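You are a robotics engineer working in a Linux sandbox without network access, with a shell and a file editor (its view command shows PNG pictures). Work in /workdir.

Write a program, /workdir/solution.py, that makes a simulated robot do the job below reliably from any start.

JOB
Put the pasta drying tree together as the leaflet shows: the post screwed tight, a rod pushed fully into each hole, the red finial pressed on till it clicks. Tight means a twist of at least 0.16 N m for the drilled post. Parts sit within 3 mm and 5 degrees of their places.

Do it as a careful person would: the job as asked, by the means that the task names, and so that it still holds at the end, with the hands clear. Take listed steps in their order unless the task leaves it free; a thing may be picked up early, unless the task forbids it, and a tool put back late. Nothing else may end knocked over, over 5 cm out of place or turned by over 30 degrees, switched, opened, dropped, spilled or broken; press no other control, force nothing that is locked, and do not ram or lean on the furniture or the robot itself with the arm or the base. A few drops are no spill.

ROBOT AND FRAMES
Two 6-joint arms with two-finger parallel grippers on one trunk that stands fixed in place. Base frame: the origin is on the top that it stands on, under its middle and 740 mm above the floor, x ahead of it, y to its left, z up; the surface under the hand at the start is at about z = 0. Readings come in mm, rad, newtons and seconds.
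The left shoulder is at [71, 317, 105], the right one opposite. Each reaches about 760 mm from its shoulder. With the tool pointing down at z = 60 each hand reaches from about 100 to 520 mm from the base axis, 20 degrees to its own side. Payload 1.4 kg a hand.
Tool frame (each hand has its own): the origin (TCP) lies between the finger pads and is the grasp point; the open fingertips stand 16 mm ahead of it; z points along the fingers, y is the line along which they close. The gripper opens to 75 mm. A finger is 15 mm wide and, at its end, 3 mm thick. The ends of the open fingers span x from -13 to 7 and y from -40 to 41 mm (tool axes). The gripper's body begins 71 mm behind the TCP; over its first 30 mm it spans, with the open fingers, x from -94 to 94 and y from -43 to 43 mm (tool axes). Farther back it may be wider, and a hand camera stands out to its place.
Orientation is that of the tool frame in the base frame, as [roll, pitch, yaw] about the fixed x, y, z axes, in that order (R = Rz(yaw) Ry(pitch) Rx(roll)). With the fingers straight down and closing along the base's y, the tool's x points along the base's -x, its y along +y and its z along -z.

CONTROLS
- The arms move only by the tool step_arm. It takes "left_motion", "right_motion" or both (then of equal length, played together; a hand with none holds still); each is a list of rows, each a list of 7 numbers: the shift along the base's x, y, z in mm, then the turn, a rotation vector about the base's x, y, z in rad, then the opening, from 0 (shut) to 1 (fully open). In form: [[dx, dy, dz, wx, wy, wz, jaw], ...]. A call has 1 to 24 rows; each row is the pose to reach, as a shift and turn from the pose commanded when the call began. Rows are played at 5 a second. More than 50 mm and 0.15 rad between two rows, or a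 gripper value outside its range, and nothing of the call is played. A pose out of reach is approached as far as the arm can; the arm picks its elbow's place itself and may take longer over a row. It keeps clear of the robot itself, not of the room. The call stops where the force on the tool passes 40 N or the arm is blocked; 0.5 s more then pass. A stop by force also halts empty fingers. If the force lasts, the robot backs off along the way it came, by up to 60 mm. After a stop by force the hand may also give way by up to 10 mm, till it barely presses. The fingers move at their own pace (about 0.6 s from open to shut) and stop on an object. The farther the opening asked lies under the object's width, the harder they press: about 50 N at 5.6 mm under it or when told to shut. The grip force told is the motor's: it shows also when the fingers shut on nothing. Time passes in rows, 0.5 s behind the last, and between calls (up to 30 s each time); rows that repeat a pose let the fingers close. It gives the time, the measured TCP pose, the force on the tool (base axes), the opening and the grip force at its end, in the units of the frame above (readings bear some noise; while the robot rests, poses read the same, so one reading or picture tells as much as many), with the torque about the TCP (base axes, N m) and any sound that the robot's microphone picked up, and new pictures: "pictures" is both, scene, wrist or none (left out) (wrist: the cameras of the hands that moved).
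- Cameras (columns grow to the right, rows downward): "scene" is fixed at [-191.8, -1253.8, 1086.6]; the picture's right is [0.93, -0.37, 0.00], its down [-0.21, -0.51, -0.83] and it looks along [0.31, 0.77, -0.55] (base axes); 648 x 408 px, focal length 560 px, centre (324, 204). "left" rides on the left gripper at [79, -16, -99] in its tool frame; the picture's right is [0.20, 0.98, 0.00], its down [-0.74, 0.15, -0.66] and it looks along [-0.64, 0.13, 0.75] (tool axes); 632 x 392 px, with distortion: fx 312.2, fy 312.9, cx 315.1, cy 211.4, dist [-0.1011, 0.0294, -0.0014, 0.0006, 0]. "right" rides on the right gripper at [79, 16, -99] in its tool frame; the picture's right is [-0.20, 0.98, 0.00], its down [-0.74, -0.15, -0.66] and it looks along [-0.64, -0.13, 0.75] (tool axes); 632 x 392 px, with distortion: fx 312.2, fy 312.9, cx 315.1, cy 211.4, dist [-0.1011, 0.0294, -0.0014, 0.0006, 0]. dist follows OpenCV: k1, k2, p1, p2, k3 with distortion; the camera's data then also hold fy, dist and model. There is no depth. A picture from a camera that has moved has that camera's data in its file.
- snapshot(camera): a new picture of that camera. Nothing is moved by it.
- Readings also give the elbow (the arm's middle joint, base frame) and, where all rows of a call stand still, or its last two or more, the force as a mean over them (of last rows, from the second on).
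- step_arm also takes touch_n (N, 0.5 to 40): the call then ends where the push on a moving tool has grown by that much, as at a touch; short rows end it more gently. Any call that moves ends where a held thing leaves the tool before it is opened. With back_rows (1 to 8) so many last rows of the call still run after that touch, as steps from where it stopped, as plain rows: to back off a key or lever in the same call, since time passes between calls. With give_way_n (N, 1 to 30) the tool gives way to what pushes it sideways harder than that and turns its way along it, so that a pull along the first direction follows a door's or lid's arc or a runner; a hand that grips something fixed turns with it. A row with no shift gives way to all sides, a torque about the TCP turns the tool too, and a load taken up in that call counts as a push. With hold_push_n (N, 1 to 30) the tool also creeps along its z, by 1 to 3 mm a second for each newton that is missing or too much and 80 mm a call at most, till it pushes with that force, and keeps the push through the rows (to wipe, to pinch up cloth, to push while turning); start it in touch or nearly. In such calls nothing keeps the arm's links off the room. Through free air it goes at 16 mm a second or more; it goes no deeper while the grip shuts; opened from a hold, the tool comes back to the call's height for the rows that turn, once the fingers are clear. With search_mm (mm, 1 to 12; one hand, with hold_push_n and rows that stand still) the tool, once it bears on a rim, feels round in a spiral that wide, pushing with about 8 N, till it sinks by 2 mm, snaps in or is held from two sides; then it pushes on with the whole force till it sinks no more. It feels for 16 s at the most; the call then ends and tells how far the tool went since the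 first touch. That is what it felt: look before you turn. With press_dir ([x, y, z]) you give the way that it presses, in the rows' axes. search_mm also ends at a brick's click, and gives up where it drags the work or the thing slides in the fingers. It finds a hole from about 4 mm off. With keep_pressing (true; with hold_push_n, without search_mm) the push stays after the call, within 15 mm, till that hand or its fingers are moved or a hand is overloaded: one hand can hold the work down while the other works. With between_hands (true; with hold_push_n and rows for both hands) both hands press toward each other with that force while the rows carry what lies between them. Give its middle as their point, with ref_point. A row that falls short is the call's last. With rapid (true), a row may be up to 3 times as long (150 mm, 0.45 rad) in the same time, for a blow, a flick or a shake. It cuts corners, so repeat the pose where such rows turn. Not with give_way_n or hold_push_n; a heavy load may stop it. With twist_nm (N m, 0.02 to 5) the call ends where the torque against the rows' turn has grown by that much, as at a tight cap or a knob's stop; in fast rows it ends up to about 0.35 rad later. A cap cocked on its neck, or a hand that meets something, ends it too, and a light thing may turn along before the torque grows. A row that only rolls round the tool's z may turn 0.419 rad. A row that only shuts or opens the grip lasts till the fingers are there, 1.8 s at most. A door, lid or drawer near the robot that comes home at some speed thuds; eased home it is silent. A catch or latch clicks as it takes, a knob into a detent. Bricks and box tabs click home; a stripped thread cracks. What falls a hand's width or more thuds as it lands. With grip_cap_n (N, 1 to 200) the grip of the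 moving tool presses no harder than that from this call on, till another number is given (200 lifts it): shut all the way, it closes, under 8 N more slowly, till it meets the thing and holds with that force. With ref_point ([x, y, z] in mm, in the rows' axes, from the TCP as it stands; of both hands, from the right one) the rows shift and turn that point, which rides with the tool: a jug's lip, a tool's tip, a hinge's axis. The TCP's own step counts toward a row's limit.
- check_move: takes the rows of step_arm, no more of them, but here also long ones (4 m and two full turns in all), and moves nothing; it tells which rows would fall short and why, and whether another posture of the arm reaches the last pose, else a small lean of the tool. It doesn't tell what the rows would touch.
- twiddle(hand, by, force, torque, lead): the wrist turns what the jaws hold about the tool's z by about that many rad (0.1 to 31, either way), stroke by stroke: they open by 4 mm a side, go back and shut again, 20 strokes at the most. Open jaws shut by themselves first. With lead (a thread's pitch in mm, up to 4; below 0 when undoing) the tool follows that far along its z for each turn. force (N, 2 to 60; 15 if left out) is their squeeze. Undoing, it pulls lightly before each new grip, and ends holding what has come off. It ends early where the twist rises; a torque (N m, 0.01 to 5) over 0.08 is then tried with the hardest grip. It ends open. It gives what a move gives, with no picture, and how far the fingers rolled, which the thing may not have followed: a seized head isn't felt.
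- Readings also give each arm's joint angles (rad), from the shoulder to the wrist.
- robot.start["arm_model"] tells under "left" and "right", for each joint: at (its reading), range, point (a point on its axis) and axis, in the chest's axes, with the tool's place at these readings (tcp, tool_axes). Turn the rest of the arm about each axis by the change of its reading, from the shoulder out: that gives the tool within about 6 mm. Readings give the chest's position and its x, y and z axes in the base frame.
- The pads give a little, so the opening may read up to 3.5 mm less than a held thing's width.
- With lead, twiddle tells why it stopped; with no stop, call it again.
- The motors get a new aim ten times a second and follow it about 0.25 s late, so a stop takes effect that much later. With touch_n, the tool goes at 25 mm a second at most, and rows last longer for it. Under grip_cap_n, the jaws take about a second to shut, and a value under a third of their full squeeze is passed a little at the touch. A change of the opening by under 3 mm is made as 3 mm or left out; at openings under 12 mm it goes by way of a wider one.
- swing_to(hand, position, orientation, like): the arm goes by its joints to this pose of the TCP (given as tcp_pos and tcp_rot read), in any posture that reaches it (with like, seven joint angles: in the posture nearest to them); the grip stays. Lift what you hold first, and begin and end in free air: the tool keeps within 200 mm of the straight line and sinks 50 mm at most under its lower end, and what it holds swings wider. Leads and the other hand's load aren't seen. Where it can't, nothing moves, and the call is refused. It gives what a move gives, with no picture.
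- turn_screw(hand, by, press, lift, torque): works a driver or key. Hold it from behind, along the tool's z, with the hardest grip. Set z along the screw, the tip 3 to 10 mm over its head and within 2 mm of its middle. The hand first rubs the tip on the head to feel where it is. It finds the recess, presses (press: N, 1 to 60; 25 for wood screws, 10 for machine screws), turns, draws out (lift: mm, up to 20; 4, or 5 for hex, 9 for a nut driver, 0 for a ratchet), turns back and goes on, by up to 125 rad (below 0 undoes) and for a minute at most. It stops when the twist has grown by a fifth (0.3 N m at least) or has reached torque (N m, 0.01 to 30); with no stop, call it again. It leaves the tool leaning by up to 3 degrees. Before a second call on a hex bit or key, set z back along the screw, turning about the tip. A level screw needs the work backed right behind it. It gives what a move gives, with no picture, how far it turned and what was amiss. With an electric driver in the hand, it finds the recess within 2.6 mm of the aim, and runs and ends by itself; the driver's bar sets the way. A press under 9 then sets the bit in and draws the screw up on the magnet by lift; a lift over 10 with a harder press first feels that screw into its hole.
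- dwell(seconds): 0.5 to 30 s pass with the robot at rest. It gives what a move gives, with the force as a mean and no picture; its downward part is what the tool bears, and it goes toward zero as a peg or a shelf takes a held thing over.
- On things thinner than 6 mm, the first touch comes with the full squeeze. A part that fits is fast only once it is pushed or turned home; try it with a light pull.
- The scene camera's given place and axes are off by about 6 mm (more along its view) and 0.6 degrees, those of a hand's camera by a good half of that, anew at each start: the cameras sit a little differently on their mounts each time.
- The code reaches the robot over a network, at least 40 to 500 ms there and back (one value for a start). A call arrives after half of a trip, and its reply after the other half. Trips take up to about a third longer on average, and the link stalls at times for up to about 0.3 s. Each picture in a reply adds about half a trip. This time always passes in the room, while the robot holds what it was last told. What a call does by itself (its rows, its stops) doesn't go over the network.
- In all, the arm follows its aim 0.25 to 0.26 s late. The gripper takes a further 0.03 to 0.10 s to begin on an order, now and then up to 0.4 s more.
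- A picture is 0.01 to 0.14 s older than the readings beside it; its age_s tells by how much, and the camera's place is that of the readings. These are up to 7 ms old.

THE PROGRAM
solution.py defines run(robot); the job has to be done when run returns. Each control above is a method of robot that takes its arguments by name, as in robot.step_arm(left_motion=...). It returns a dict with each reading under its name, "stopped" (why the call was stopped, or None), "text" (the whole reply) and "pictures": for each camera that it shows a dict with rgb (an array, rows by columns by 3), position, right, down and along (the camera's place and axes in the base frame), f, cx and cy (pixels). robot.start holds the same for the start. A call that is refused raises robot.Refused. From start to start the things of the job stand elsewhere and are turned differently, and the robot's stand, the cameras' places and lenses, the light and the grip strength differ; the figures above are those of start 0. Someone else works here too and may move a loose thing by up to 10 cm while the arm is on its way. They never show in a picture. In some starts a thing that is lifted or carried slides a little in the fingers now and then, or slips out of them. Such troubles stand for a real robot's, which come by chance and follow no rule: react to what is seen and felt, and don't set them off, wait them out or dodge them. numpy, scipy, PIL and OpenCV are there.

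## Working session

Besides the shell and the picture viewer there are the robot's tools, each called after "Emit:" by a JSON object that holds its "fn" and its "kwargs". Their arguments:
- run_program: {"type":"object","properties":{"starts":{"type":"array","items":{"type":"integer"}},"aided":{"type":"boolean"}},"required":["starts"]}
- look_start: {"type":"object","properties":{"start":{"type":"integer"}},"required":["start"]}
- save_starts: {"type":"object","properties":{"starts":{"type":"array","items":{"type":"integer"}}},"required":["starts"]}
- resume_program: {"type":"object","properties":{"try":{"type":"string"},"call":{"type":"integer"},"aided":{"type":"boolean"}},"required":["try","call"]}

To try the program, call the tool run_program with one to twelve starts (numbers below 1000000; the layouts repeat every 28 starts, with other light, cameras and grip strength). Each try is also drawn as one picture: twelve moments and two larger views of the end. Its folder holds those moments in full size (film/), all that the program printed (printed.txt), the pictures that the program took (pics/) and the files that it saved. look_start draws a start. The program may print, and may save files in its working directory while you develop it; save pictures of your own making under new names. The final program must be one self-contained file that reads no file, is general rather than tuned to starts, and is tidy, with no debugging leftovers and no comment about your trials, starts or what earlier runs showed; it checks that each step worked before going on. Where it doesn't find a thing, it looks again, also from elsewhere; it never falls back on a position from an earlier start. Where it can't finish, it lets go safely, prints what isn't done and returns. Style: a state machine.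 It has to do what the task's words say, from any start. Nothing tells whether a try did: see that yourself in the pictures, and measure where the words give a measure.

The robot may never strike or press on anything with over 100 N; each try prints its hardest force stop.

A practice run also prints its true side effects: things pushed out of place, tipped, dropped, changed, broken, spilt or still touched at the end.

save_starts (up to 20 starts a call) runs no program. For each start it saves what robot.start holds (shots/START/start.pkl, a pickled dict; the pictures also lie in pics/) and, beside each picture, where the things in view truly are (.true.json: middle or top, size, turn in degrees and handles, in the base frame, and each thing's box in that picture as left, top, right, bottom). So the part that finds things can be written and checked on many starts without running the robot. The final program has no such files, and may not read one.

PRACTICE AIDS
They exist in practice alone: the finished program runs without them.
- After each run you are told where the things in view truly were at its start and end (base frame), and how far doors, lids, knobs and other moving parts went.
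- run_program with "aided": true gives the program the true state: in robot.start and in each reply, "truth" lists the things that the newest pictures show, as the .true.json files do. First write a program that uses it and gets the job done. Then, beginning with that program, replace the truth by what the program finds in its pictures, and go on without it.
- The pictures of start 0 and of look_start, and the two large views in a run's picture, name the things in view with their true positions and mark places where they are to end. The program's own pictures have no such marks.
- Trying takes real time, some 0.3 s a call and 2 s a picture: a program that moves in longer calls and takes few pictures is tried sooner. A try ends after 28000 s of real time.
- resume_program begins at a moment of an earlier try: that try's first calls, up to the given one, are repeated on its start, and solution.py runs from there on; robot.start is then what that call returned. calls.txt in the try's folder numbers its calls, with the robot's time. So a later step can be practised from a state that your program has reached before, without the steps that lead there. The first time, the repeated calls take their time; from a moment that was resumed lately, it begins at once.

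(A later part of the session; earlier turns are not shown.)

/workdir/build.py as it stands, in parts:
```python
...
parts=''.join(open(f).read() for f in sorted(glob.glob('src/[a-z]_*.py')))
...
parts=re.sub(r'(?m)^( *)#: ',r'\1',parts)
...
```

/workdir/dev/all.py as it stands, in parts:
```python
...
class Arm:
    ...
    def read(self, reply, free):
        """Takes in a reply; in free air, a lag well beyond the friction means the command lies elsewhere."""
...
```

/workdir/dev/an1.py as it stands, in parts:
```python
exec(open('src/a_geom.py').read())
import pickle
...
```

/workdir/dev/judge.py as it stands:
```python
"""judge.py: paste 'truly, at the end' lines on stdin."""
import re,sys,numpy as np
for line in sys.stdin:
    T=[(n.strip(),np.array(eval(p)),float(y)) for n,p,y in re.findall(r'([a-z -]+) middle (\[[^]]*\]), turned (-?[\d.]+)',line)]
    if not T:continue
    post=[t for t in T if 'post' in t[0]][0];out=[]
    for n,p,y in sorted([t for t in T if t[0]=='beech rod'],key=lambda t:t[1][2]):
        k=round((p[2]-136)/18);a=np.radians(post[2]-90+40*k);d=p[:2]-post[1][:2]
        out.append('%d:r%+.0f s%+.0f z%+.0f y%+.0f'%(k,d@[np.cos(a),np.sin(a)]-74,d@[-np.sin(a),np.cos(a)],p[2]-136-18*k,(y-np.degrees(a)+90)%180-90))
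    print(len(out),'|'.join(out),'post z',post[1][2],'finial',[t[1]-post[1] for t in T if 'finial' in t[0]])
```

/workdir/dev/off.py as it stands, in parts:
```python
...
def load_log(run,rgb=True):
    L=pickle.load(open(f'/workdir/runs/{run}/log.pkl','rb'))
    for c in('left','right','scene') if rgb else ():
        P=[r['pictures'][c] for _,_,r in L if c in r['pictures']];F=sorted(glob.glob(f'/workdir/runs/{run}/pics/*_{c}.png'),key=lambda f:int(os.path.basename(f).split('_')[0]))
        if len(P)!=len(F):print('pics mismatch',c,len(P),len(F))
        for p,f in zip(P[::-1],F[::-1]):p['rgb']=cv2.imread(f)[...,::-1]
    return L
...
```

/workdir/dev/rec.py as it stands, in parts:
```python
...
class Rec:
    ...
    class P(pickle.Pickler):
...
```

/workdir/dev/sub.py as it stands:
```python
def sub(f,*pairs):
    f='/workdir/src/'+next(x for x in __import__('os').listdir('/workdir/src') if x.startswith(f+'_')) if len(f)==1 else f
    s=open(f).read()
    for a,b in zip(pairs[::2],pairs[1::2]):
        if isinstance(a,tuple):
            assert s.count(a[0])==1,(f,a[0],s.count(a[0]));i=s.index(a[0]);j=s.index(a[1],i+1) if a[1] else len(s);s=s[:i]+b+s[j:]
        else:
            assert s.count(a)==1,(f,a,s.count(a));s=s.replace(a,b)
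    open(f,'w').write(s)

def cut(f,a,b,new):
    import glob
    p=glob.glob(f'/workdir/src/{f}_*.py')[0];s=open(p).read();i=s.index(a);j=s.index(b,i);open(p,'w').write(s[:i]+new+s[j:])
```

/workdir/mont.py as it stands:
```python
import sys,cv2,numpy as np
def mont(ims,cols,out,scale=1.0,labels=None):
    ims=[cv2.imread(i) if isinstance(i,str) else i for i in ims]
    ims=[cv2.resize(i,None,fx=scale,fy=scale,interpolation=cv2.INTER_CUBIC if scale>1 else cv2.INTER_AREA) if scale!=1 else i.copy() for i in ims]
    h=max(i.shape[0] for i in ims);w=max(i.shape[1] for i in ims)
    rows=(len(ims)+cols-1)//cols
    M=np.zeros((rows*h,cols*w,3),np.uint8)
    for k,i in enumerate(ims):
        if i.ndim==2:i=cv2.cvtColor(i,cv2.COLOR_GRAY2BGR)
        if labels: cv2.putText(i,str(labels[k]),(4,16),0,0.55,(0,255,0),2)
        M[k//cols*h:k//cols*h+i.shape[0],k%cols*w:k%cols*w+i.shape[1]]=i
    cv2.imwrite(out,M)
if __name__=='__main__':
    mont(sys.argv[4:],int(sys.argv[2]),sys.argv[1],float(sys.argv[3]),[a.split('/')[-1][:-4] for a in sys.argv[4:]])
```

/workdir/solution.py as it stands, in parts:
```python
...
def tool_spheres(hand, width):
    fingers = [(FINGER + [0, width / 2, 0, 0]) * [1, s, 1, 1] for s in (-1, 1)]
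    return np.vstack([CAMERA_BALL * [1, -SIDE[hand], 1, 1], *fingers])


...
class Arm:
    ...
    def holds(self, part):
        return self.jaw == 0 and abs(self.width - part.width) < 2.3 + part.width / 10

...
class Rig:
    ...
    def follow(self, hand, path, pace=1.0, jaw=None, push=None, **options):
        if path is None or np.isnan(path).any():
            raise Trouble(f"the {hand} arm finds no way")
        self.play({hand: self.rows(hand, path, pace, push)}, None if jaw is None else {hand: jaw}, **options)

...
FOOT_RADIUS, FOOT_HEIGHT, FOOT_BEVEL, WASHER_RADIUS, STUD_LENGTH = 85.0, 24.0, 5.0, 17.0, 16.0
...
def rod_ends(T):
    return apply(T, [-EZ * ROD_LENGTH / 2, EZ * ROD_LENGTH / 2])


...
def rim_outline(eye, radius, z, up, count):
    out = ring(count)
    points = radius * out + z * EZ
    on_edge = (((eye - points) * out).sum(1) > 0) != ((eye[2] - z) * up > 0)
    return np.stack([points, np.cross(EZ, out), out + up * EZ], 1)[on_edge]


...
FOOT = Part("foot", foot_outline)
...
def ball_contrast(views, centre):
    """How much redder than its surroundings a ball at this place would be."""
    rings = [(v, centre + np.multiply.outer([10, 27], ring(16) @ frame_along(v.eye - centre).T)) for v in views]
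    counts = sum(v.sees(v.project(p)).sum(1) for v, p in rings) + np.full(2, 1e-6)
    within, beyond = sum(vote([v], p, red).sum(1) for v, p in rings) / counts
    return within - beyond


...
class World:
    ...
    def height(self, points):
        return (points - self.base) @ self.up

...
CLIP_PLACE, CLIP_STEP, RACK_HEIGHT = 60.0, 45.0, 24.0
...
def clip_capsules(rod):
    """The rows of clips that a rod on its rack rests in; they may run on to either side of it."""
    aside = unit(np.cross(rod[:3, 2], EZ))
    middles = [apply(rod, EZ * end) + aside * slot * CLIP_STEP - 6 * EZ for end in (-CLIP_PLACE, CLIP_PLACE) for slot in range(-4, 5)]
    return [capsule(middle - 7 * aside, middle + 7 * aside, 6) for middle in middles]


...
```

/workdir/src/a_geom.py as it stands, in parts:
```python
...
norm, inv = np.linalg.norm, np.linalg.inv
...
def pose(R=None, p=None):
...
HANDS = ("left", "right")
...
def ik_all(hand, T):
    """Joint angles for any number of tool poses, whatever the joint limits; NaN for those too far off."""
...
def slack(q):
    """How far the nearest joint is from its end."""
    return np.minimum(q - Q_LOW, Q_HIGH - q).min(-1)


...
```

View /workdir/runs/046_start6/film.png

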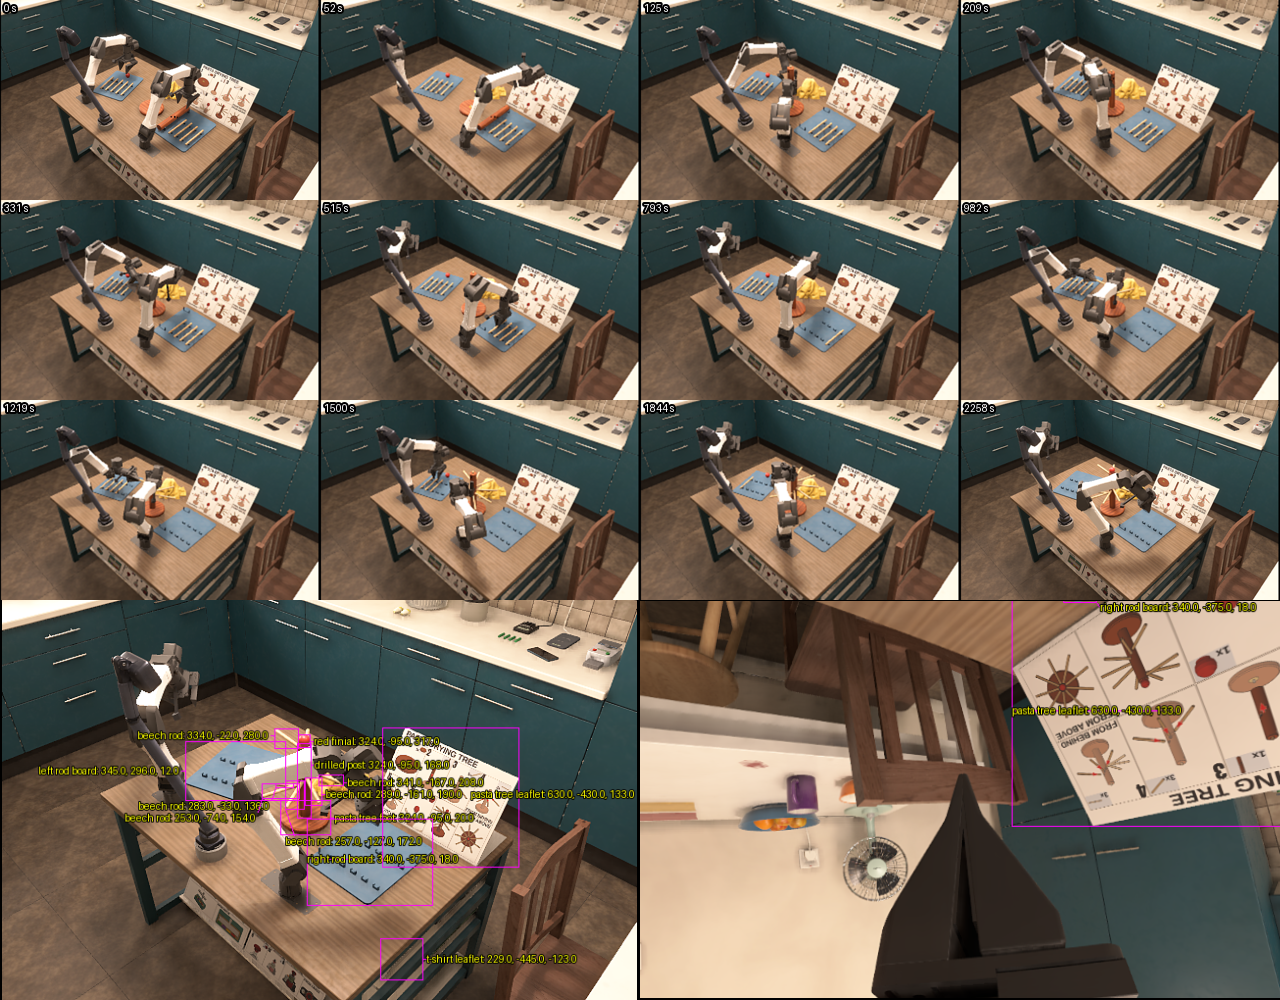

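```bash
cd /workdir && python3 build.py final && python3 dev/names.py solution.py -u; wc solution.py; grep -n "#" solution.py | grep -v "# ----" | cut -c1-170; sed -n 1,40p solution.py; awk 'length>140' solution.py | wc -l; grep -n "open(\|pickle\|truth\|say(\|LOG\|print(" solution.py | cut -c1-140; cat src/c_motion.py | sed -n '88,240p'
```

```text
unused globals ['run']
unused attrs []
unused methods []
unknown self attrs []
  2774  17941 142060 solution.py
768:# Each part has its own axes, with z along it. The origin is the middle of the foot's top face,
769:# the post's threaded end, the middle of a rod and the middle of the finial's ball.
800:# An outline is an array (n, 3, 3) of points, each with its tangent and its direction out of the material.
1589:# A way to take a part: how much it is disliked, the tool's pose in the part's axes,
1590:# the step back in tool axes from which the hand comes, and the opening with which it comes.
2196:    # The post
2319:    # The rods
2565:    # The finial
2693:    # Trouble and the end
import collections
import contextlib
import copy
import itertools

import cv2
import numpy as np
from scipy import ndimage
from scipy.spatial.distance import cdist
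from scipy.spatial.transform import Rotation

# ---------------------------------------------------------------- geometry

EX, EY, EZ = np.eye(3)
DEG = np.pi / 180
norm, inv = np.linalg.norm, np.linalg.inv


def unit(v):
    v = np.asarray(v, float)
    return v / np.maximum(norm(v, axis=-1, keepdims=True), 1e-12)


def rot(v):
    return Rotation.from_rotvec(v).as_matrix()


def rotvec(R):
    return Rotation.from_matrix(R).as_rotvec()


def wrap(a):
    return (a + np.pi) % (2 * np.pi) - np.pi


def heading(v):
    return np.arctan2(v[1], v[0])


def level(a):
5
2696:        print(f"Trouble: {why}.")
2752:        print("The tree is put together.")
2764:        print("Not done: " + "; ".join(text for text, true in undone if true) + ".")
        load = self.load(self.motors)
        rest = self.motors - load / STIFFNESS
        self.aim = ik(self.hand, self.command)
        if self.aim is None:
            self.aim, self.command = rest, fk(self.hand, rest)
        lag = self.aim - rest
        band = stiction(self.hand, self.motors, load if free else load - lag * STIFFNESS)
        if free:
            self.aim = rest + np.clip(lag, -band - 0.012, band + 0.012)
            self.command = fk(self.hand, self.aim)
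        self.way = np.clip(lag / band, -1, 1)
        self.strain = np.zeros(6) if free else (self.way * band - lag) * STIFFNESS
        self.q = self.motors + self.model.error(self.motors, self.way, load + self.strain)
        self.pose = fk(self.hand, self.q)

    def aim_for(self, q, way, push=None):
        """The motor command that brings the joints to the true angles q when they arrive going this way.

        push is a force for the tool to exert there, and the point in tool axes at which it does."""
        load = self.load(q) - (0 if push is None else joint_torques(self.hand, q, *push))
        return q - self.model.error(q, way, load) - load / STIFFNESS + stiction(self.hand, q, load) * way


def paced(hand, aims, pace):
    """Resamples a path of motor commands into rows that keep within a row's limits."""
    fine = np.vstack([np.linspace(a, b, 8, endpoint=False) for a, b in zip(aims, aims[1:])] + [aims[-1:]])
    points, frames = chain(hand, fine)
    turns = Rotation.from_matrix(frames[1:, 6] @ frames[:-1, 6].transpose(0, 2, 1)).magnitude()
    cost = np.max([norm(np.diff(points[:, 6], axis=0), axis=1) / 42, turns / 0.135,
                   abs(np.diff(fine, axis=0)).max(1) / 0.2], 0) / pace
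    total = np.r_[0, np.cumsum(cost + 1e-9)]
    steps = np.ones(int(total[-1]) + 1) if total[-1] < 1 else np.r_[0.5, np.ones(int(total[-1])), 0.5]
    marks = np.cumsum(steps) / steps.sum() * total[-1]
    return np.column_stack([np.interp(marks, total, fine[:, j]) for j in range(6)])


class Rig:
    """Both arms and their cameras, in true poses."""

    def __init__(self, robot):
        self.robot = robot
        self.arms = {h: Arm(h, robot.start) for h in HANDS}
        self.touching = set()
        self.reply = robot.start

    def take(self, reply):
        self.reply = reply
        for hand, arm in self.arms.items():
            arm.read(reply, hand not in self.touching)

    def play(self, aims, jaws=None, rest=1, **options):
        """Plays rows of motor commands for one or both hands."""
        count = max(len(rows) for rows in aims.values()) + rest
        poses, openings = {}, {}
        for hand, rows in aims.items():
            poses[hand] = [fk(hand, np.clip(rows[min(i, len(rows) - 1)], COMMAND_LOW, COMMAND_HIGH)) for i in range(count)]
            wanted = np.atleast_1d((jaws or {}).get(hand, self.arms[hand].jaw))
            openings[hand] = [float(wanted[min(i, len(wanted) - 1)]) for i in range(count)]
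        for part in np.array_split(np.arange(count), -(-count // 24)):
            motions = {}
            for hand in aims:
                start = self.arms[hand].command
                motions[hand + "_motion"] = [
                    np.r_[poses[hand][i][:3, 3] - start[:3, 3], rotvec(poses[hand][i][:3, :3] @ start[:3, :3].T),
                          np.clip(openings[hand][i] / OPEN, 0, 1)].tolist() for i in part]
            reply = self.robot.step_arm(**motions, **options)
            failure = reply["stopped"] or "out of reach" * ("out of reach" in reply["text"])
            for hand in aims:
                self.arms[hand].command = pose_read(hand, reply) if failure else poses[hand][part[-1]]
                self.arms[hand].jaw = openings[hand][part[-1]]
            self.take(reply)
            if failure:
                #: say('  STOP', _n(self), extra(reply))
                raise Trouble(f"a move ended early ({failure})")

    def rows(self, hand, path, pace=1.0, push=None):
        """Rows of motor commands along a path of true joint angles."""
        arm = self.arms[hand]
        aims, way, last = [arm.aim], arm.way, arm.q
        for q in path:
            way = np.clip(way + (q - last) / 0.002, -1, 1)
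            aims.append(arm.aim_for(q, way, push))
            last = q
        return paced(hand, np.array(aims), pace)

    def follow(self, hand, path, pace=1.0, jaw=None, push=None, **options):
        if path is None or np.isnan(path).any():
            raise Trouble(f"the {hand} arm finds no way")
        self.play({hand: self.rows(hand, path, pace, push)}, None if jaw is None else {hand: jaw}, **options)

    def creep(self, hand, T, out, point):
        """Comes in to a pose with each joint going one way, so that it trails its command alike each time.

        That is repeated, with the miss taken off, till a point of the tool arrives on its line."""
        arm, goal = self.arms[hand], ik(hand, T)
        run = goal - ik(hand, shifted(T, 6 * out))
        way = np.where(run < 0, -1.0, 1.0)
        run = way * (np.maximum(abs(run), 0.008) + 2.2 * stiction(hand, goal, arm.load(goal)))
        for _ in range(3):
            aim = arm.aim_for(goal, way) + arm.bias
            rows = [paced(hand, np.array([arm.aim, aim - run]), 0.4), aim - np.outer([1, 0.7, 0.45, 0.25, 0.1, 0], run)]
            self.play({hand: np.vstack(rows)})
            arm.bias = np.clip(arm.bias + 0.6 * (goal - arm.q), -0.02, 0.02)
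            if norm(across(apply(arm.pose, point) - apply(T, point), out)) < 1.0:
                break

    def press(self, hand, step, forces, point):
        """Moves on by a short step, with the command as far ahead as it is now, and then adds each force in turn."""
        arm = self.arms[hand]
        aims = [arm.aim, arm.aim + ik(hand, shifted(arm.pose, step)) - arm.q]
        aims += [aims[1] + joint_torques(hand, arm.q, force, point) / STIFFNESS for force in forces]
        legs = [np.linspace(a, b, 4)[[1, 2, 3, 3]] for a, b in zip(aims, aims[1:]) if abs(b - a).max() > 1e-4]
        self.play({hand: np.vstack(legs)})

    def lean(self, pushes):
        """Has each hand exert a force: pushes holds its joint angles, the force and the point in tool axes."""
        aims = {h: self.arms[h].aim_for(q, np.zeros(6), push) for h, (q, *push) in pushes.items()}
        count = max(len(paced(h, np.array([self.arms[h].aim, aim]), 0.35)) for h, aim in aims.items())
        self.play({h: np.linspace(self.arms[h].aim, aim, count + 2)[1:] for h, aim in aims.items()}, rest=3)

    def jiggle(self, series):
        """Plays pushes like those of lean in quick succession. For a moment, an arm can give more than it can keep up."""
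        self.play({h: [self.arms[h].aim_for(pushes[h][0], np.zeros(6), pushes[h][1:]) for pushes in series] for h in series[0]},
                  rest=2, rapid=True)

    def relax(self, *hands):
        self.lean({hand: (self.arms[hand].q, np.zeros(3), np.zeros(3)) for hand in hands})

    def shake_down(self, hand):
        """A dying wiggle leaves the joints in the middle of their friction, which tells where the command lies."""
        arm = self.arms[hand]
        self.touching.add(hand)
        band = stiction(hand, arm.q, arm.load(arm.q)) * [1, 1, -1, 1, -1, 1]
        band /= max(1, *norm((jacobian(hand, arm.q) @ band).reshape(2, 3), axis=1) / [10.5, 0.032])
        self.play({hand: arm.aim + np.outer([2.4, -2, 1.7, -1.45, 1.2, -1, 0.8, -0.6, 0], band)})
        arm.command, arm.bias = fk(hand, arm.motors - arm.load(arm.q) / STIFFNESS), np.zeros(6)
        self.touching.discard(hand)
        self.take(self.reply)

    def set_jaw(self, hand, width):
        self.play({hand: [self.arms[hand].aim]}, {hand: width}, rest=2)
        return self.arms[hand].width

    def look(self, hand, margin=3):
        arm = self.arms[hand]
        picture = self.robot.snapshot(camera=hand)["pictures"][hand]
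        view = View(picture, arm.pose @ arm.model.mount)
        for hull in finger_hulls(arm.width):
            view.hide(apply(arm.pose, hull), margin)
        return view
```

```bash
cd /workdir && cat > dev/t87.py <<'E'
exec(open('/workdir/dev/off.py').read())
for run in sys.argv[1:]:
    L=load_log(run,False);S=collections.defaultdict(dict)
    for i,(n,A,r) in enumerate(L):
        T=r.get('truth',[]);P=[t for t in T if 'post' in t['name']]
        if not P or P[0]['centre'][2]!=168:continue
        p=P[0]
        for t in T:
            if t['name']=='beech rod' and t['centre'][2]>130:
                k=round((t['centre'][2]-136)/18);a=np.radians(p['yaw']-90+40*k);d=np.array(t['centre'][:2])-p['centre'][:2]
                rr,s=d@[np.cos(a),np.sin(a)]-74,d@[-np.sin(a),np.cos(a)]
                if abs(rr)<2 and abs(s)<8 and abs(t['centre'][2]-136-18*k)<3:S[k][(p['yaw'],)]=s
    print(run,np.array([np.mean(list(S[k].values())) for k in sorted(S)]).round(1))
E
python3 dev/t87.py 045_start8 045_start14 045_start12 044_start44 044_start50 041_start32 041_start39
```

```text
045_start8 [-0.  -0.8  2.1  2.  -0.3  0.4  1.6 -1.8  1.1]
045_start14 [ 0.7  1.   1.7  1.1  0.4  0.  -0.2  0.5  2.3]
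045_start12 [ 0.4  1.1  1.7 -1.7 -1.7 -0.2 -2.4 -1.9]
044_start44 [-1.7  0.7  0.8 -0.8 -1.5 -1.1 -1.7 -1.6  0.6]
044_start50 [-0.1  0.1  2.7  1.6  0.7  1.6  0.6 -0.1 -0.1]
041_start32 [ 0.1  0.7  0.9  1.1  0.2  0.5  1.2 -0.2 -0.1]
041_start39 [-0.   1.   1.3  0.1 -0.1 -1.2  0.3  0.2  2.4]
```

```bash
cd /workdir && awk 'length>135{print FILENAME":"FNR": "$0}' src/*.py | grep -v "#: "
```

```text
src/c_motion.py:41:     mine, theirs = (np.vstack([BODY[FIRST_TOOL_BALL:, 1:], tool_spheres(h, w)]) for h, w in ((hand, width), (OTHER[hand], other_width)))
src/e_vision.py:75:     return np.vstack([washer, bevel_outline(eye, FOOT_RADIUS, 0, FOOT_BEVEL, 60), rim_outline(eye, FOOT_RADIUS, -FOOT_HEIGHT - 0.5, -1, 60)])
src/e_vision.py:603:             middle = max(middle + np.outer([0, -4, 4, -8, 8, -12, 12, -16, -20], sight / sight[2]), key=lambda p: ball_contrast(near, p))
src/f_world.py:88:             target = self.random.normal(self.random.dirichlet(np.full(6, 0.3)) @ seeds, self.random.uniform(0, 0.2 + attempt ** 0.5 / 30))
src/g_hands.py:195:             return min(tool_gap(giver, arm.width + eased, arm.grip @ grasp.T @ pose(p=t * grasp.back), width) for eased, t, width in moments)
src/g_hands.py:280:             T = pose(tool_axes(*world.random.uniform([-2, 0, -2.4], [2, 1.5, 2.4])), world.random.uniform([200, -500, 0], [470, 500, 0]))
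src/h_tree.py:158:         self.rig.follow(hand, ik_all(hand, np.array(poses)), 0.8 if norm(drift) < 10 * abs(turn) else 0.3, push=(-up * press, EZ * POST_DEPTH))
src/h_tree.py:196:                 holds.append((force, 3 * slack(path).min() + 1.5 * min(room, 4.5), world.body(self.holder, path[-1], POST_JAW, NOTHING), place))
src/h_tree.py:232:         for hand, yaw, pitch, roll in itertools.product(HANDS, np.arange(-1.3, 1.31, 0.1), np.arange(0.6, 1.5, 0.08), np.arange(-2, 2.1, 0.2)):
src/i_job.py:62:         self.snags = [c for rod in self.rods if world.height(np.array(rod_ends(rod))).min() > RACK_HEIGHT - 5 for c in clip_capsules(rod)]
src/i_job.py:92:         plans = [(grasp.cost + abs(norm(self.foot[:3, 3] - ARM_BASE[hand]) - 430) / 150, grasp, hand) for grasp, hand in plans if grasp]
src/i_job.py:245:                 plans.append((grasp.cost + 0.5 * (hand == self.pusher) + norm((T - self.post)[:3, 3]) / 1000, T, self.rods, hand, grasp))
```

```bash
cd /workdir && python3 - <<'E'
exec(open('dev/sub.py').read())
sub('c',"tool_spheres(h, w)]) for h, w in (","tool_spheres(h, w)])\n                    for h, w in (")
sub('e',"FOOT_BEVEL, 60), rim_outline(eye, FOOT_RADIUS, -FOOT","FOOT_BEVEL, 60),\n                      rim_outline(eye, FOOT_RADIUS, -FOOT",
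"            middle = max(middle + np.outer([0, -4, 4, -8, 8, -12, 12, -16, -20], sight / sight[2]), key=lambda p: ball_contrast(near, p))",
"            places = middle + np.outer([0, -4, 4, -8, 8, -12, 12, -16, -20], sight / sight[2])\n            middle = max(places, key=lambda place: ball_contrast(near, place))")
sub('f',"@ seeds, self.random.uniform(0, 0.2","@ seeds,\n                                        self.random.uniform(0, 0.2")
sub('g',"pose(p=t * grasp.back), width) for eased","pose(p=t * grasp.back), width)\n                       for eased",
"[2, 1.5, 2.4])), world.random.uniform","[2, 1.5, 2.4])),\n                     world.random.uniform")
sub('h',"        self.rig.follow(hand, ik_all(hand, np.array(poses)), 0.8 if norm(drift) < 10 * abs(turn) else 0.3, push=",
"        pace = 0.8 if norm(drift) < 10 * abs(turn) else 0.3\n        self.rig.follow(hand, ik_all(hand, np.array(poses)), pace, push=",
"                holds.append((force, 3 * slack(path).min() + 1.5 * min(room, 4.5), world.body","                ease = 3 * slack(path).min() + 1.5 * min(room, 4.5)\n                holds.append((force, ease, world.body",
"        for hand, yaw, pitch, roll in itertools.product(HANDS, np.arange(-1.3, 1.31, 0.1), np.arange(0.6, 1.5, 0.08), np.arange(-2, 2.1, 0.2)):",
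"        angles = np.arange(-1.3, 1.31, 0.1), np.arange(0.6, 1.5, 0.08), np.arange(-2, 2.1, 0.2)\n        for hand, yaw, pitch, roll in itertools.product(HANDS, *angles):")
sub('i',"        self.snags = [c for rod in self.rods if world.height(np.array(rod_ends(rod))).min() > RACK_HEIGHT - 5 for c in clip_capsules(rod)]",
"        racked = [rod for rod in self.rods if world.height(np.array(rod_ends(rod))).min() > RACK_HEIGHT - 5]\n        self.snags = [c for rod in racked for c in clip_capsules(rod)]",
"- 430) / 150, grasp, hand) for grasp, hand in plans","- 430) / 150, grasp, hand)\n                 for grasp, hand in plans",
"                plans.append((grasp.cost + 0.5 * (hand == self.pusher) + norm((T - self.post)[:3, 3]) / 1000, T, self.rods, hand, grasp))",
"                cost = grasp.cost + 0.5 * (hand == self.pusher) + norm((T - self.post)[:3, 3]) / 1000\n                plans.append((cost, T, self.rods, hand, grasp))")
s=open('src/a_geom.py').read()
if not s.startswith('"""'):
    open('src/a_geom.py','w').write('''"""Puts the pasta drying tree together with two soft arms.

A first look round the table measures the arms and their cameras and finds the parts. The state machine Job then
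screws the post onto the foot, pushes a rod into each hole while the other hand holds the post, and presses the
finial on. Lengths are in mm, angles in rad and forces in N; a pose is a 4 x 4 matrix in the base frame."""

'''+s)
E
./dry 5 | tail -3; python3 build.py final && python3 dev/names.py solution.py -u; head -12 solution.py; cp -r src bak/src_0020; cp solution.py bak/final_0020.py; df -h /workdir | tail -1
```

```text
1 The tree is put together.
1 5 done [28, 28, 27, 26, 26, 26, 26, 26, 26, 28] pass 2 back 0 find 3 sim 1243 cpu 58
unused globals ['run']
unused attrs []
unused methods []
unknown self attrs []
"""Puts the pasta drying tree together with two soft arms.

A first look round the table measures the arms and their cameras and finds the parts. The state machine Job then
screws the post onto the foot, pushes a rod into each hole while the other hand holds the post, and presses the
finial on. Lengths are in mm, angles in rad and forces in N; a pose is a 4 x 4 matrix in the base frame."""

import collections
import contextlib
import copy
import itertools

import cv2
/dev/vda        252G  3.5G   78G   5% /
```

Emit:
{"fn": "run_program", "kwargs": {"starts": [127,130,133]}}

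```text
start 127: the program ran to its end; ended at 2150 s after 890 calls; force stops 0; side effects: none; picture: runs/047_start127/film.png
truly, at the start (base frame, mm): pasta tree foot middle [315.0, 227.0, 20.0], turned -130.0 degrees; beech rod middle [415.0, 446.0, 24.0], turned -2.0 degrees; beech rod middle [417.0, 491.0, 24.0], turned -2.0 degrees; beech rod middle [419.0, 536.0, 24.0], turned -2.0 degrees; beech rod middle [420.0, 581.0, 24.0], turned -2.0 degrees; beech rod middle [350.0, -96.0, 24.0], turned 0.0 degrees; beech rod middle [350.0, -141.0, 24.0], turned 0.0 degrees; beech rod middle [350.0, -186.0, 24.0], turned 0.0 degrees; beech rod middle [350.0, -231.0, 24.0], turned 0.0 degrees; drilled post middle [393.0, -29.0, 35.0], turned -90.0 degrees; red finial middle [592.0, 435.0, 26.0], turned -157.0 degrees; right rod board middle [390.0, -125.0, 18.0], turned -90.0 degrees; left rod board middle [457.0, 499.0, 12.0], turned -92.0 degrees; pasta tree leaflet middle [679.0, -177.0, 133.0], turned -88.0 degrees
truly, at the end (base frame, mm): pasta tree foot middle [327.0, 171.0, 20.0], turned -56.0 degrees; beech rod middle [400.0, 179.0, 172.0], turned 6.0 degrees; beech rod middle [286.0, 233.0, 226.0], turned -57.0 degrees; beech rod middle [255.0, 190.0, 244.0], turned 165.0 degrees; beech rod middle [296.0, 103.0, 279.0], turned -114.0 degrees; drilled post middle [327.0, 171.0, 168.0], turned 14.0 degrees; red finial middle [327.0, 171.0, 317.0], turned 34.0 degrees; left rod board middle [457.0, 500.0, 12.0], turned -92.0 degrees; right rod board middle [390.0, -125.0, 18.0], turned -90.0 degrees
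Trouble: the right arm can't reach.
Trouble: the right arm can't reach.
Trouble: the right arm can't reach.
Trouble: the right arm can't reach.
Trouble: the left hand missed the finial.
The tree is put together.

start 130: the program ran to its end; ended at 1896 s after 875 calls; force stops 1, the hardest at 40 N; side effects: none; picture: runs/047_start130/film.png
truly, at the start (base frame, mm): pasta tree foot middle [307.0, 210.0, 20.0], turned 8.0 degrees; beech rod middle [280.0, 400.0, 24.0], turned -2.0 degrees; beech rod middle [282.0, 445.0, 24.0], turned -2.0 degrees; beech rod middle [283.0, 490.0, 24.0], turned -2.0 degrees; beech rod middle [284.0, 535.0, 24.0], turned -2.0 degrees; beech rod middle [427.0, 510.0, 14.0], turned 77.0 degrees; beech rod middle [253.0, -87.0, 24.0], turned 0.0 degrees; beech rod middle [253.0, -132.0, 24.0], turned 0.0 degrees; beech rod middle [254.0, -177.0, 24.0], turned 0.0 degrees; beech rod middle [254.0, -222.0, 24.0], turned 0.0 degrees; drilled post middle [296.0, -21.0, 35.0], turned -90.0 degrees; red finial middle [380.0, 686.0, 18.0], turned -111.0 degrees; left rod board middle [323.0, 498.0, 12.0], turned -92.0 degrees; right rod board middle [293.0, -116.0, 18.0], turned -90.0 degrees; pasta tree leaflet middle [618.0, -159.0, 133.0], turned -84.0 degrees; t-shirt leaflet middle [229.0, -195.0, -123.0], turned -90.0 degrees
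truly, at the end (base frame, mm): pasta tree foot middle [321.0, 168.0, 20.0], turned 52.0 degrees; beech rod middle [338.0, 96.0, 136.0], turned 104.0 degrees; beech rod middle [395.0, 174.0, 172.0], turned -175.0 degrees; beech rod middle [375.0, 219.0, 190.0], turned -136.0 degrees; beech rod middle [330.0, 241.0, 208.0], turned -97.0 degrees; beech rod middle [250.0, 188.0, 244.0], turned -16.0 degrees; beech rod middle [381.0, 124.0, 154.0], turned -36.0 degrees; beech rod middle [280.0, 230.0, 226.0], turned 123.0 degrees; beech rod middle [253.0, 138.0, 262.0], turned -157.0 degrees; beech rod middle [289.0, 101.0, 279.0], turned -116.0 degrees; drilled post middle [321.0, 168.0, 168.0], turned 13.0 degrees; red finial middle [321.0, 168.0, 317.0], turned 68.0 degrees; left rod board middle [324.0, 500.0, 12.0], turned -92.0 degrees; right rod board middle [293.0, -113.0, 18.0], turned -90.0 degrees
Trouble: the rod stands out.
Trouble: a move ended early (stopped in row 7 (right hand): the force on the tool passed its limit at 40 N (the readings are from after the stop); the commanded pose is now the measured one).
The tree is put together.

start 133: the program ran to its end; ended at 1822 s after 781 calls; force stops 0; side effects: none; picture: runs/047_start133/film.png
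truly, at the start (base frame, mm): pasta tree foot middle [356.0, 192.0, 20.0], turned -101.0 degrees; beech rod middle [291.0, 428.0, 24.0], turned -9.0 degrees; beech rod middle [299.0, 473.0, 24.0], turned -9.0 degrees; beech rod middle [458.0, 564.0, 14.0], turned -93.0 degrees; beech rod middle [313.0, 561.0, 24.0], turned -9.0 degrees; beech rod middle [321.0, 606.0, 24.0], turned -9.0 degrees; beech rod middle [284.0, -99.0, 24.0], turned 5.0 degrees; beech rod middle [288.0, -144.0, 24.0], turned 5.0 degrees; beech rod middle [292.0, -189.0, 24.0], turned 5.0 degrees; beech rod middle [296.0, -234.0, 24.0], turned 5.0 degrees; drilled post middle [321.0, -29.0, 35.0], turned -85.0 degrees; red finial middle [610.0, 410.0, 18.0], turned 165.0 degrees; left rod board middle [347.0, 520.0, 12.0], turned -99.0 degrees; right rod board middle [326.0, -125.0, 18.0], turned -85.0 degrees; pasta tree leaflet middle [659.0, -175.0, 133.0], turned -88.0 degrees
truly, at the end (base frame, mm): pasta tree foot middle [362.0, 180.0, 20.0], turned 8.0 degrees; beech rod middle [289.0, 193.0, 244.0], turned -10.0 degrees; beech rod middle [434.0, 194.0, 172.0], turned -169.0 degrees; beech rod middle [409.0, 237.0, 190.0], turned -130.0 degrees; beech rod middle [363.0, 254.0, 208.0], turned -91.0 degrees; beech rod middle [315.0, 238.0, 226.0], turned -51.0 degrees; beech rod middle [337.0, 110.0, 279.0], turned 71.0 degrees; drilled post middle [362.0, 180.0, 168.0], turned 19.0 degrees; red finial middle [362.0, 180.0, 317.0], turned -47.0 degrees; left rod board middle [346.0, 517.0, 12.0], turned -99.0 degrees; right rod board middle [326.0, -124.0, 18.0], turned -85.0 degrees
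The tree is put together.
```

```bash
cd /workdir; python3 dev/judge.py <<'E'
beech rod middle [400.0, 179.0, 172.0], turned 6.0 degrees; beech rod middle [286.0, 233.0, 226.0], turned -57.0 degrees; beech rod middle [255.0, 190.0, 244.0], turned 165.0 degrees; beech rod middle [296.0, 103.0, 279.0], turned -114.0 degrees; drilled post middle [327.0, 171.0, 168.0], turned 14.0 degrees; red finial middle [327.0, 171.0, 317.0], turned 34.0 degrees
beech rod middle [338.0, 96.0, 136.0], turned 104.0 degrees; beech rod middle [395.0, 174.0, 172.0], turned -175.0 degrees; beech rod middle [375.0, 219.0, 190.0], turned -136.0 degrees; beech rod middle [330.0, 241.0, 208.0], turned -97.0 degrees; beech rod middle [250.0, 188.0, 244.0], turned -16.0 degrees; beech rod middle [381.0, 124.0, 154.0], turned -36.0 degrees; beech rod middle [280.0, 230.0, 226.0], turned 123.0 degrees; beech rod middle [253.0, 138.0, 262.0], turned -157.0 degrees; beech rod middle [289.0, 101.0, 279.0], turned -116.0 degrees; drilled post middle [321.0, 168.0, 168.0], turned 13.0 degrees; red finial middle [321.0, 168.0, 317.0], turned 68.0 degrees
beech rod middle [289.0, 193.0, 244.0], turned -10.0 degrees; beech rod middle [434.0, 194.0, 172.0], turned -169.0 degrees; beech rod middle [409.0, 237.0, 190.0], turned -130.0 degrees; beech rod middle [363.0, 254.0, 208.0], turned -91.0 degrees; beech rod middle [315.0, 238.0, 226.0], turned -51.0 degrees; beech rod middle [337.0, 110.0, 279.0], turned 71.0 degrees; drilled post middle [362.0, 180.0, 168.0], turned 19.0 degrees; red finial middle [362.0, 180.0, 317.0], turned -47.0 degrees
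E
for s in 127 130 133; do ls runs/047_start$s runs/047_start$s/film | tr '\n' ' '; ls runs/047_start$s/pics | sort -n | tail -4| tr '\n' ' '; echo; done; grep -n "stop\|force" runs/047_start130/calls.txt | head; tail -3 runs/047_start130/calls.txt; cat runs/047_start130/pics/$(ls runs/047_start130/pics | sort -n | grep json | tail -1) | head -c 900
```

```text
4 2:r-1 s+3 z+0 y+2|5:r+0 s-1 z+0 y-1|6:r+0 s+2 z+0 y+1|8:r+1 s+2 z-1 y+2 post z 168.0 finial [array([  0.,   0., 149.])]
9 0:r-0 s+0 z+0 y+1|1:r+0 s+1 z+0 y+1|2:r+0 s+2 z+0 y+2|3:r+0 s+0 z+0 y+1|4:r-0 s-0 z+0 y+0|5:r+0 s+1 z+0 y-0|6:r-0 s+2 z+0 y+1|7:r+0 s+1 z+0 y+0|8:r+0 s+2 z-1 y+1 post z 168.0 finial [array([  0.,   0., 149.])]
6 2:r-1 s+3 z+0 y+2|3:r-0 s+2 z+0 y+1|4:r+0 s+0 z+0 y+0|5:r+1 s+0 z+0 y+0|6:r+0 s+1 z+0 y+1|8:r+0 s+2 z-1 y+2 post z 168.0 finial [array([  0.,   0., 149.])]
runs/047_start127: calls.txt film film.png pics printed.txt solution.py  runs/047_start127/film: 00_0s.png 01_53s.png 02_135s.png 03_212s.png 04_343s.png 05_540s.png 06_744s.png 07_966s.png 08_1191s.png 09_1466s.png 10_1805s.png 11_2150s.png 953_right.json 953_right.png 954_right.json 954_right.png 
runs/047_start130: calls.txt film film.png pics printed.txt solution.py  runs/047_start130/film: 00_0s.png 01_46s.png 02_118s.png 03_187s.png 04_292s.png 05_451s.png 06_625s.png 07_818s.png 08_1012s.png 09_1252s.png 10_1546s.png 11_1896s.png 937_right.json 937_right.png 938_right.json 938_right.png 
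runs/047_start133: calls.txt film film.png pics printed.txt solution.py  runs/047_start133/film: 00_0s.png 01_52s.png 02_112s.png 03_177s.png 04_280s.png 05_446s.png 06_616s.png 07_850s.png 08_1058s.png 09_1304s.png 10_1524s.png 11_1822s.png 842_right.json 842_right.png 843_right.json 843_right.png 
873 1889.1 s step_arm
874 1892.6 s step_arm
875 1896.0 s step_arm
{"position": [436.8, -10.4, 331.4], "right": [-0.4448, -0.4032, -0.7997], "down": [-0.5235, -0.6074, 0.5974], "along": [-0.7267, 0.6844, 0.0591], "f": 312.2, "cx": 315.1, "cy": 211.4, "fy": 312.9, "dist": [-0.1011, 0.0294, -0.0014, 0.0006, 0], "model": "radial", "age_s": 0.022}
```

View /workdir/runs/047_start127/film.png

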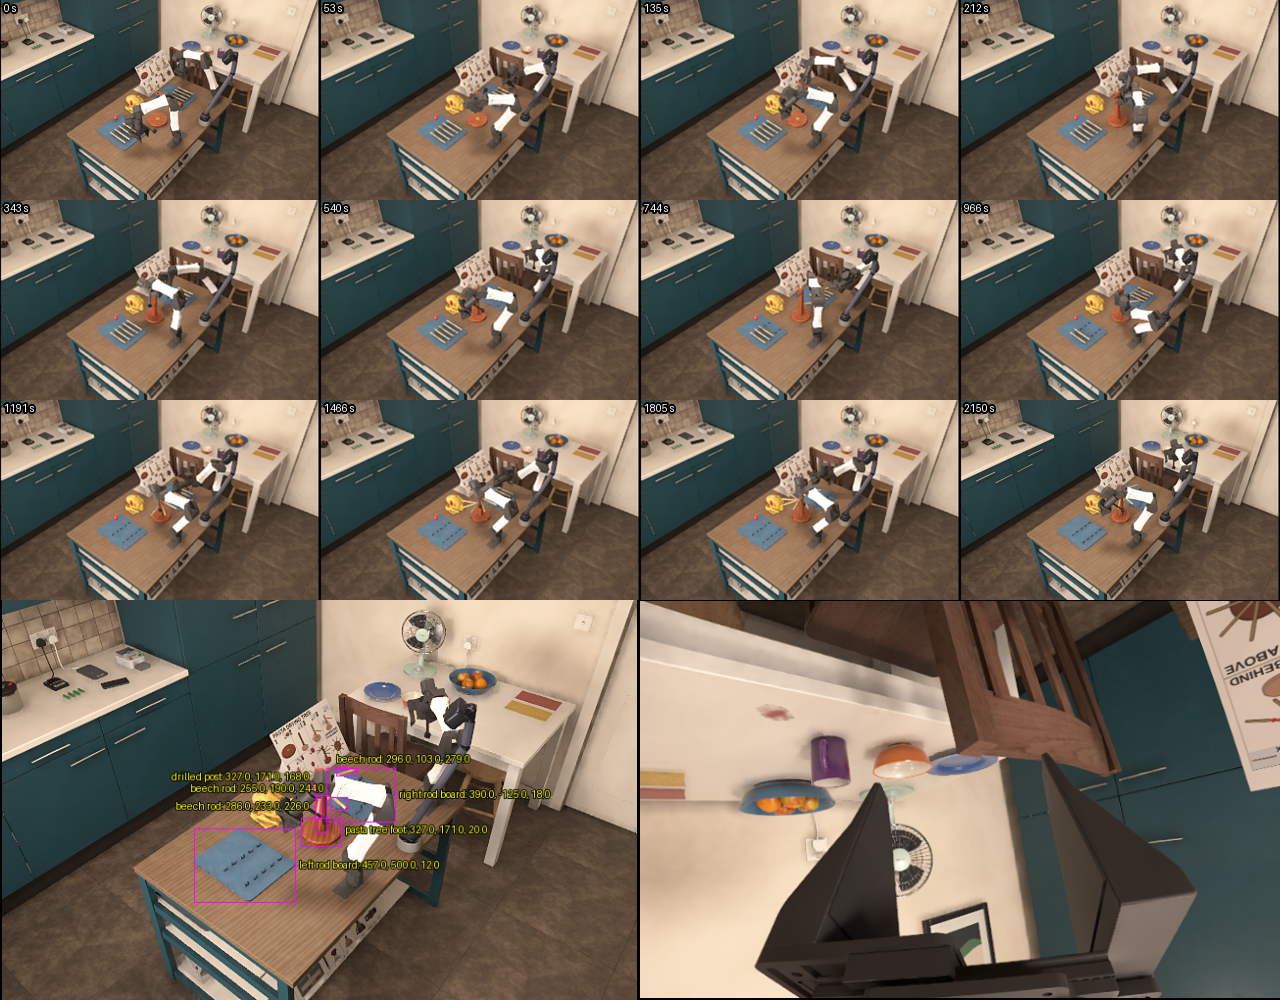

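```bash
cd /workdir && cat > dev/t88.py <<'E'
import sys,glob,os,cv2,json,numpy as np
run=sys.argv[1];F=sorted(glob.glob(f'/workdir/runs/{run}/pics/*.png'),key=lambda f:int(os.path.basename(f).split('_')[0]))
a,b,st=map(int,sys.argv[2:5]);n=int(sys.argv[5]);s=1600/n/632;ims=[]
for f in F[a:b or None:st]:
    im=cv2.resize(cv2.resize(cv2.imread(f),(632,392))[::-1,::-1],None,fx=s,fy=s,interpolation=cv2.INTER_AREA);cv2.putText(im,os.path.basename(f)[:-4],(3,14),0,.5,(0,255,0),2);ims.append(im)
ims+=[0*ims[0]]*(-len(ims)%n);cv2.imwrite('/tmp/a.png',np.vstack([np.hstack(ims[i:i+n]) for i in range(0,len(ims),n)]));print(len(F))
E
python3 dev/t88.py 047_start127 -80 0 1 10
```

```text
238
```

View /tmp/a.png

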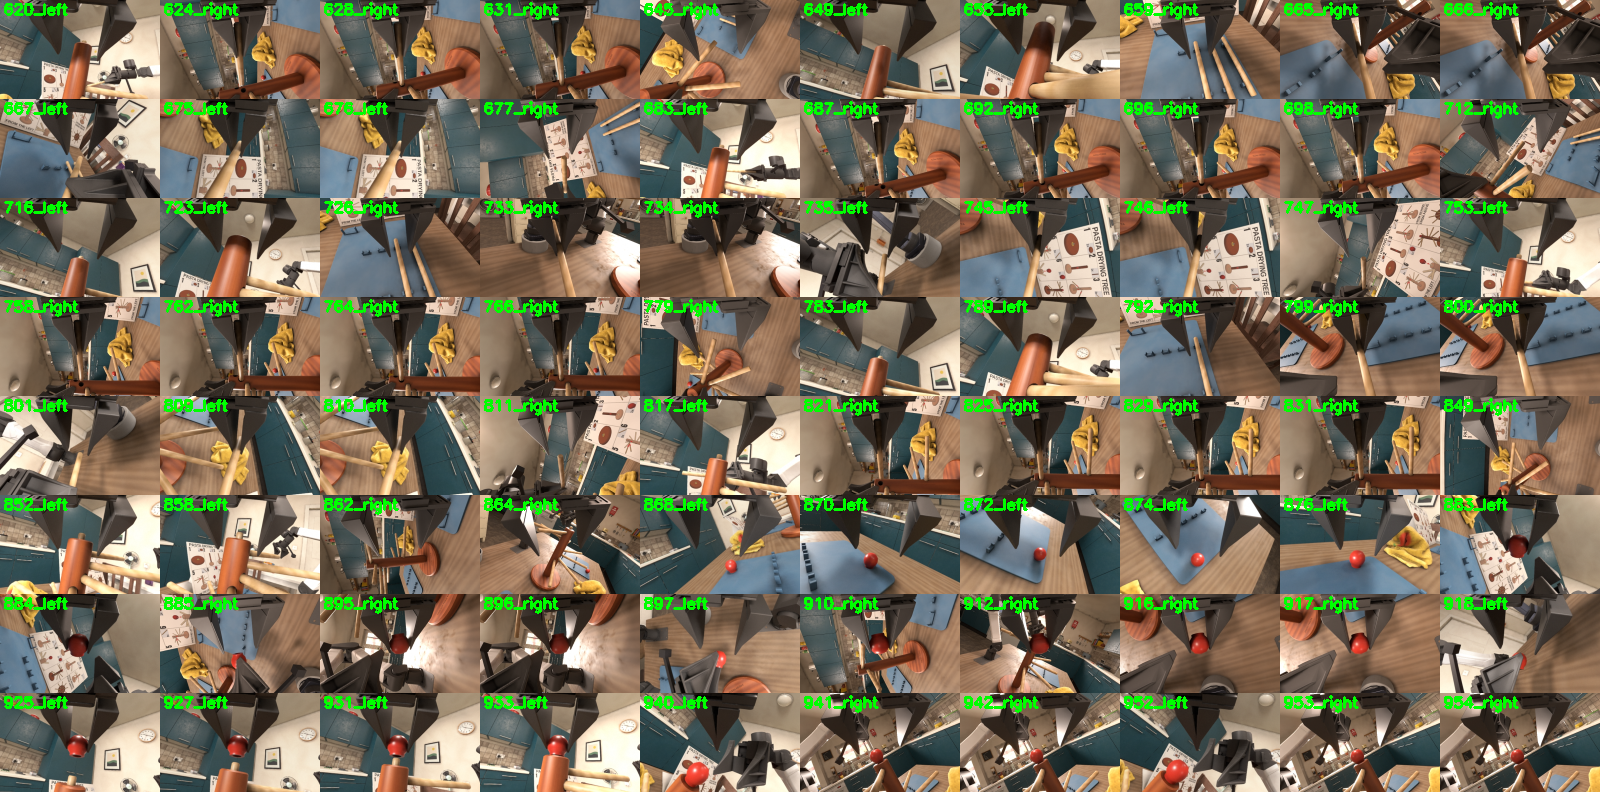

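```bash
cd /workdir && python3 dev/t88.py 047_start127 36 126 1 10
```

```text
238
```

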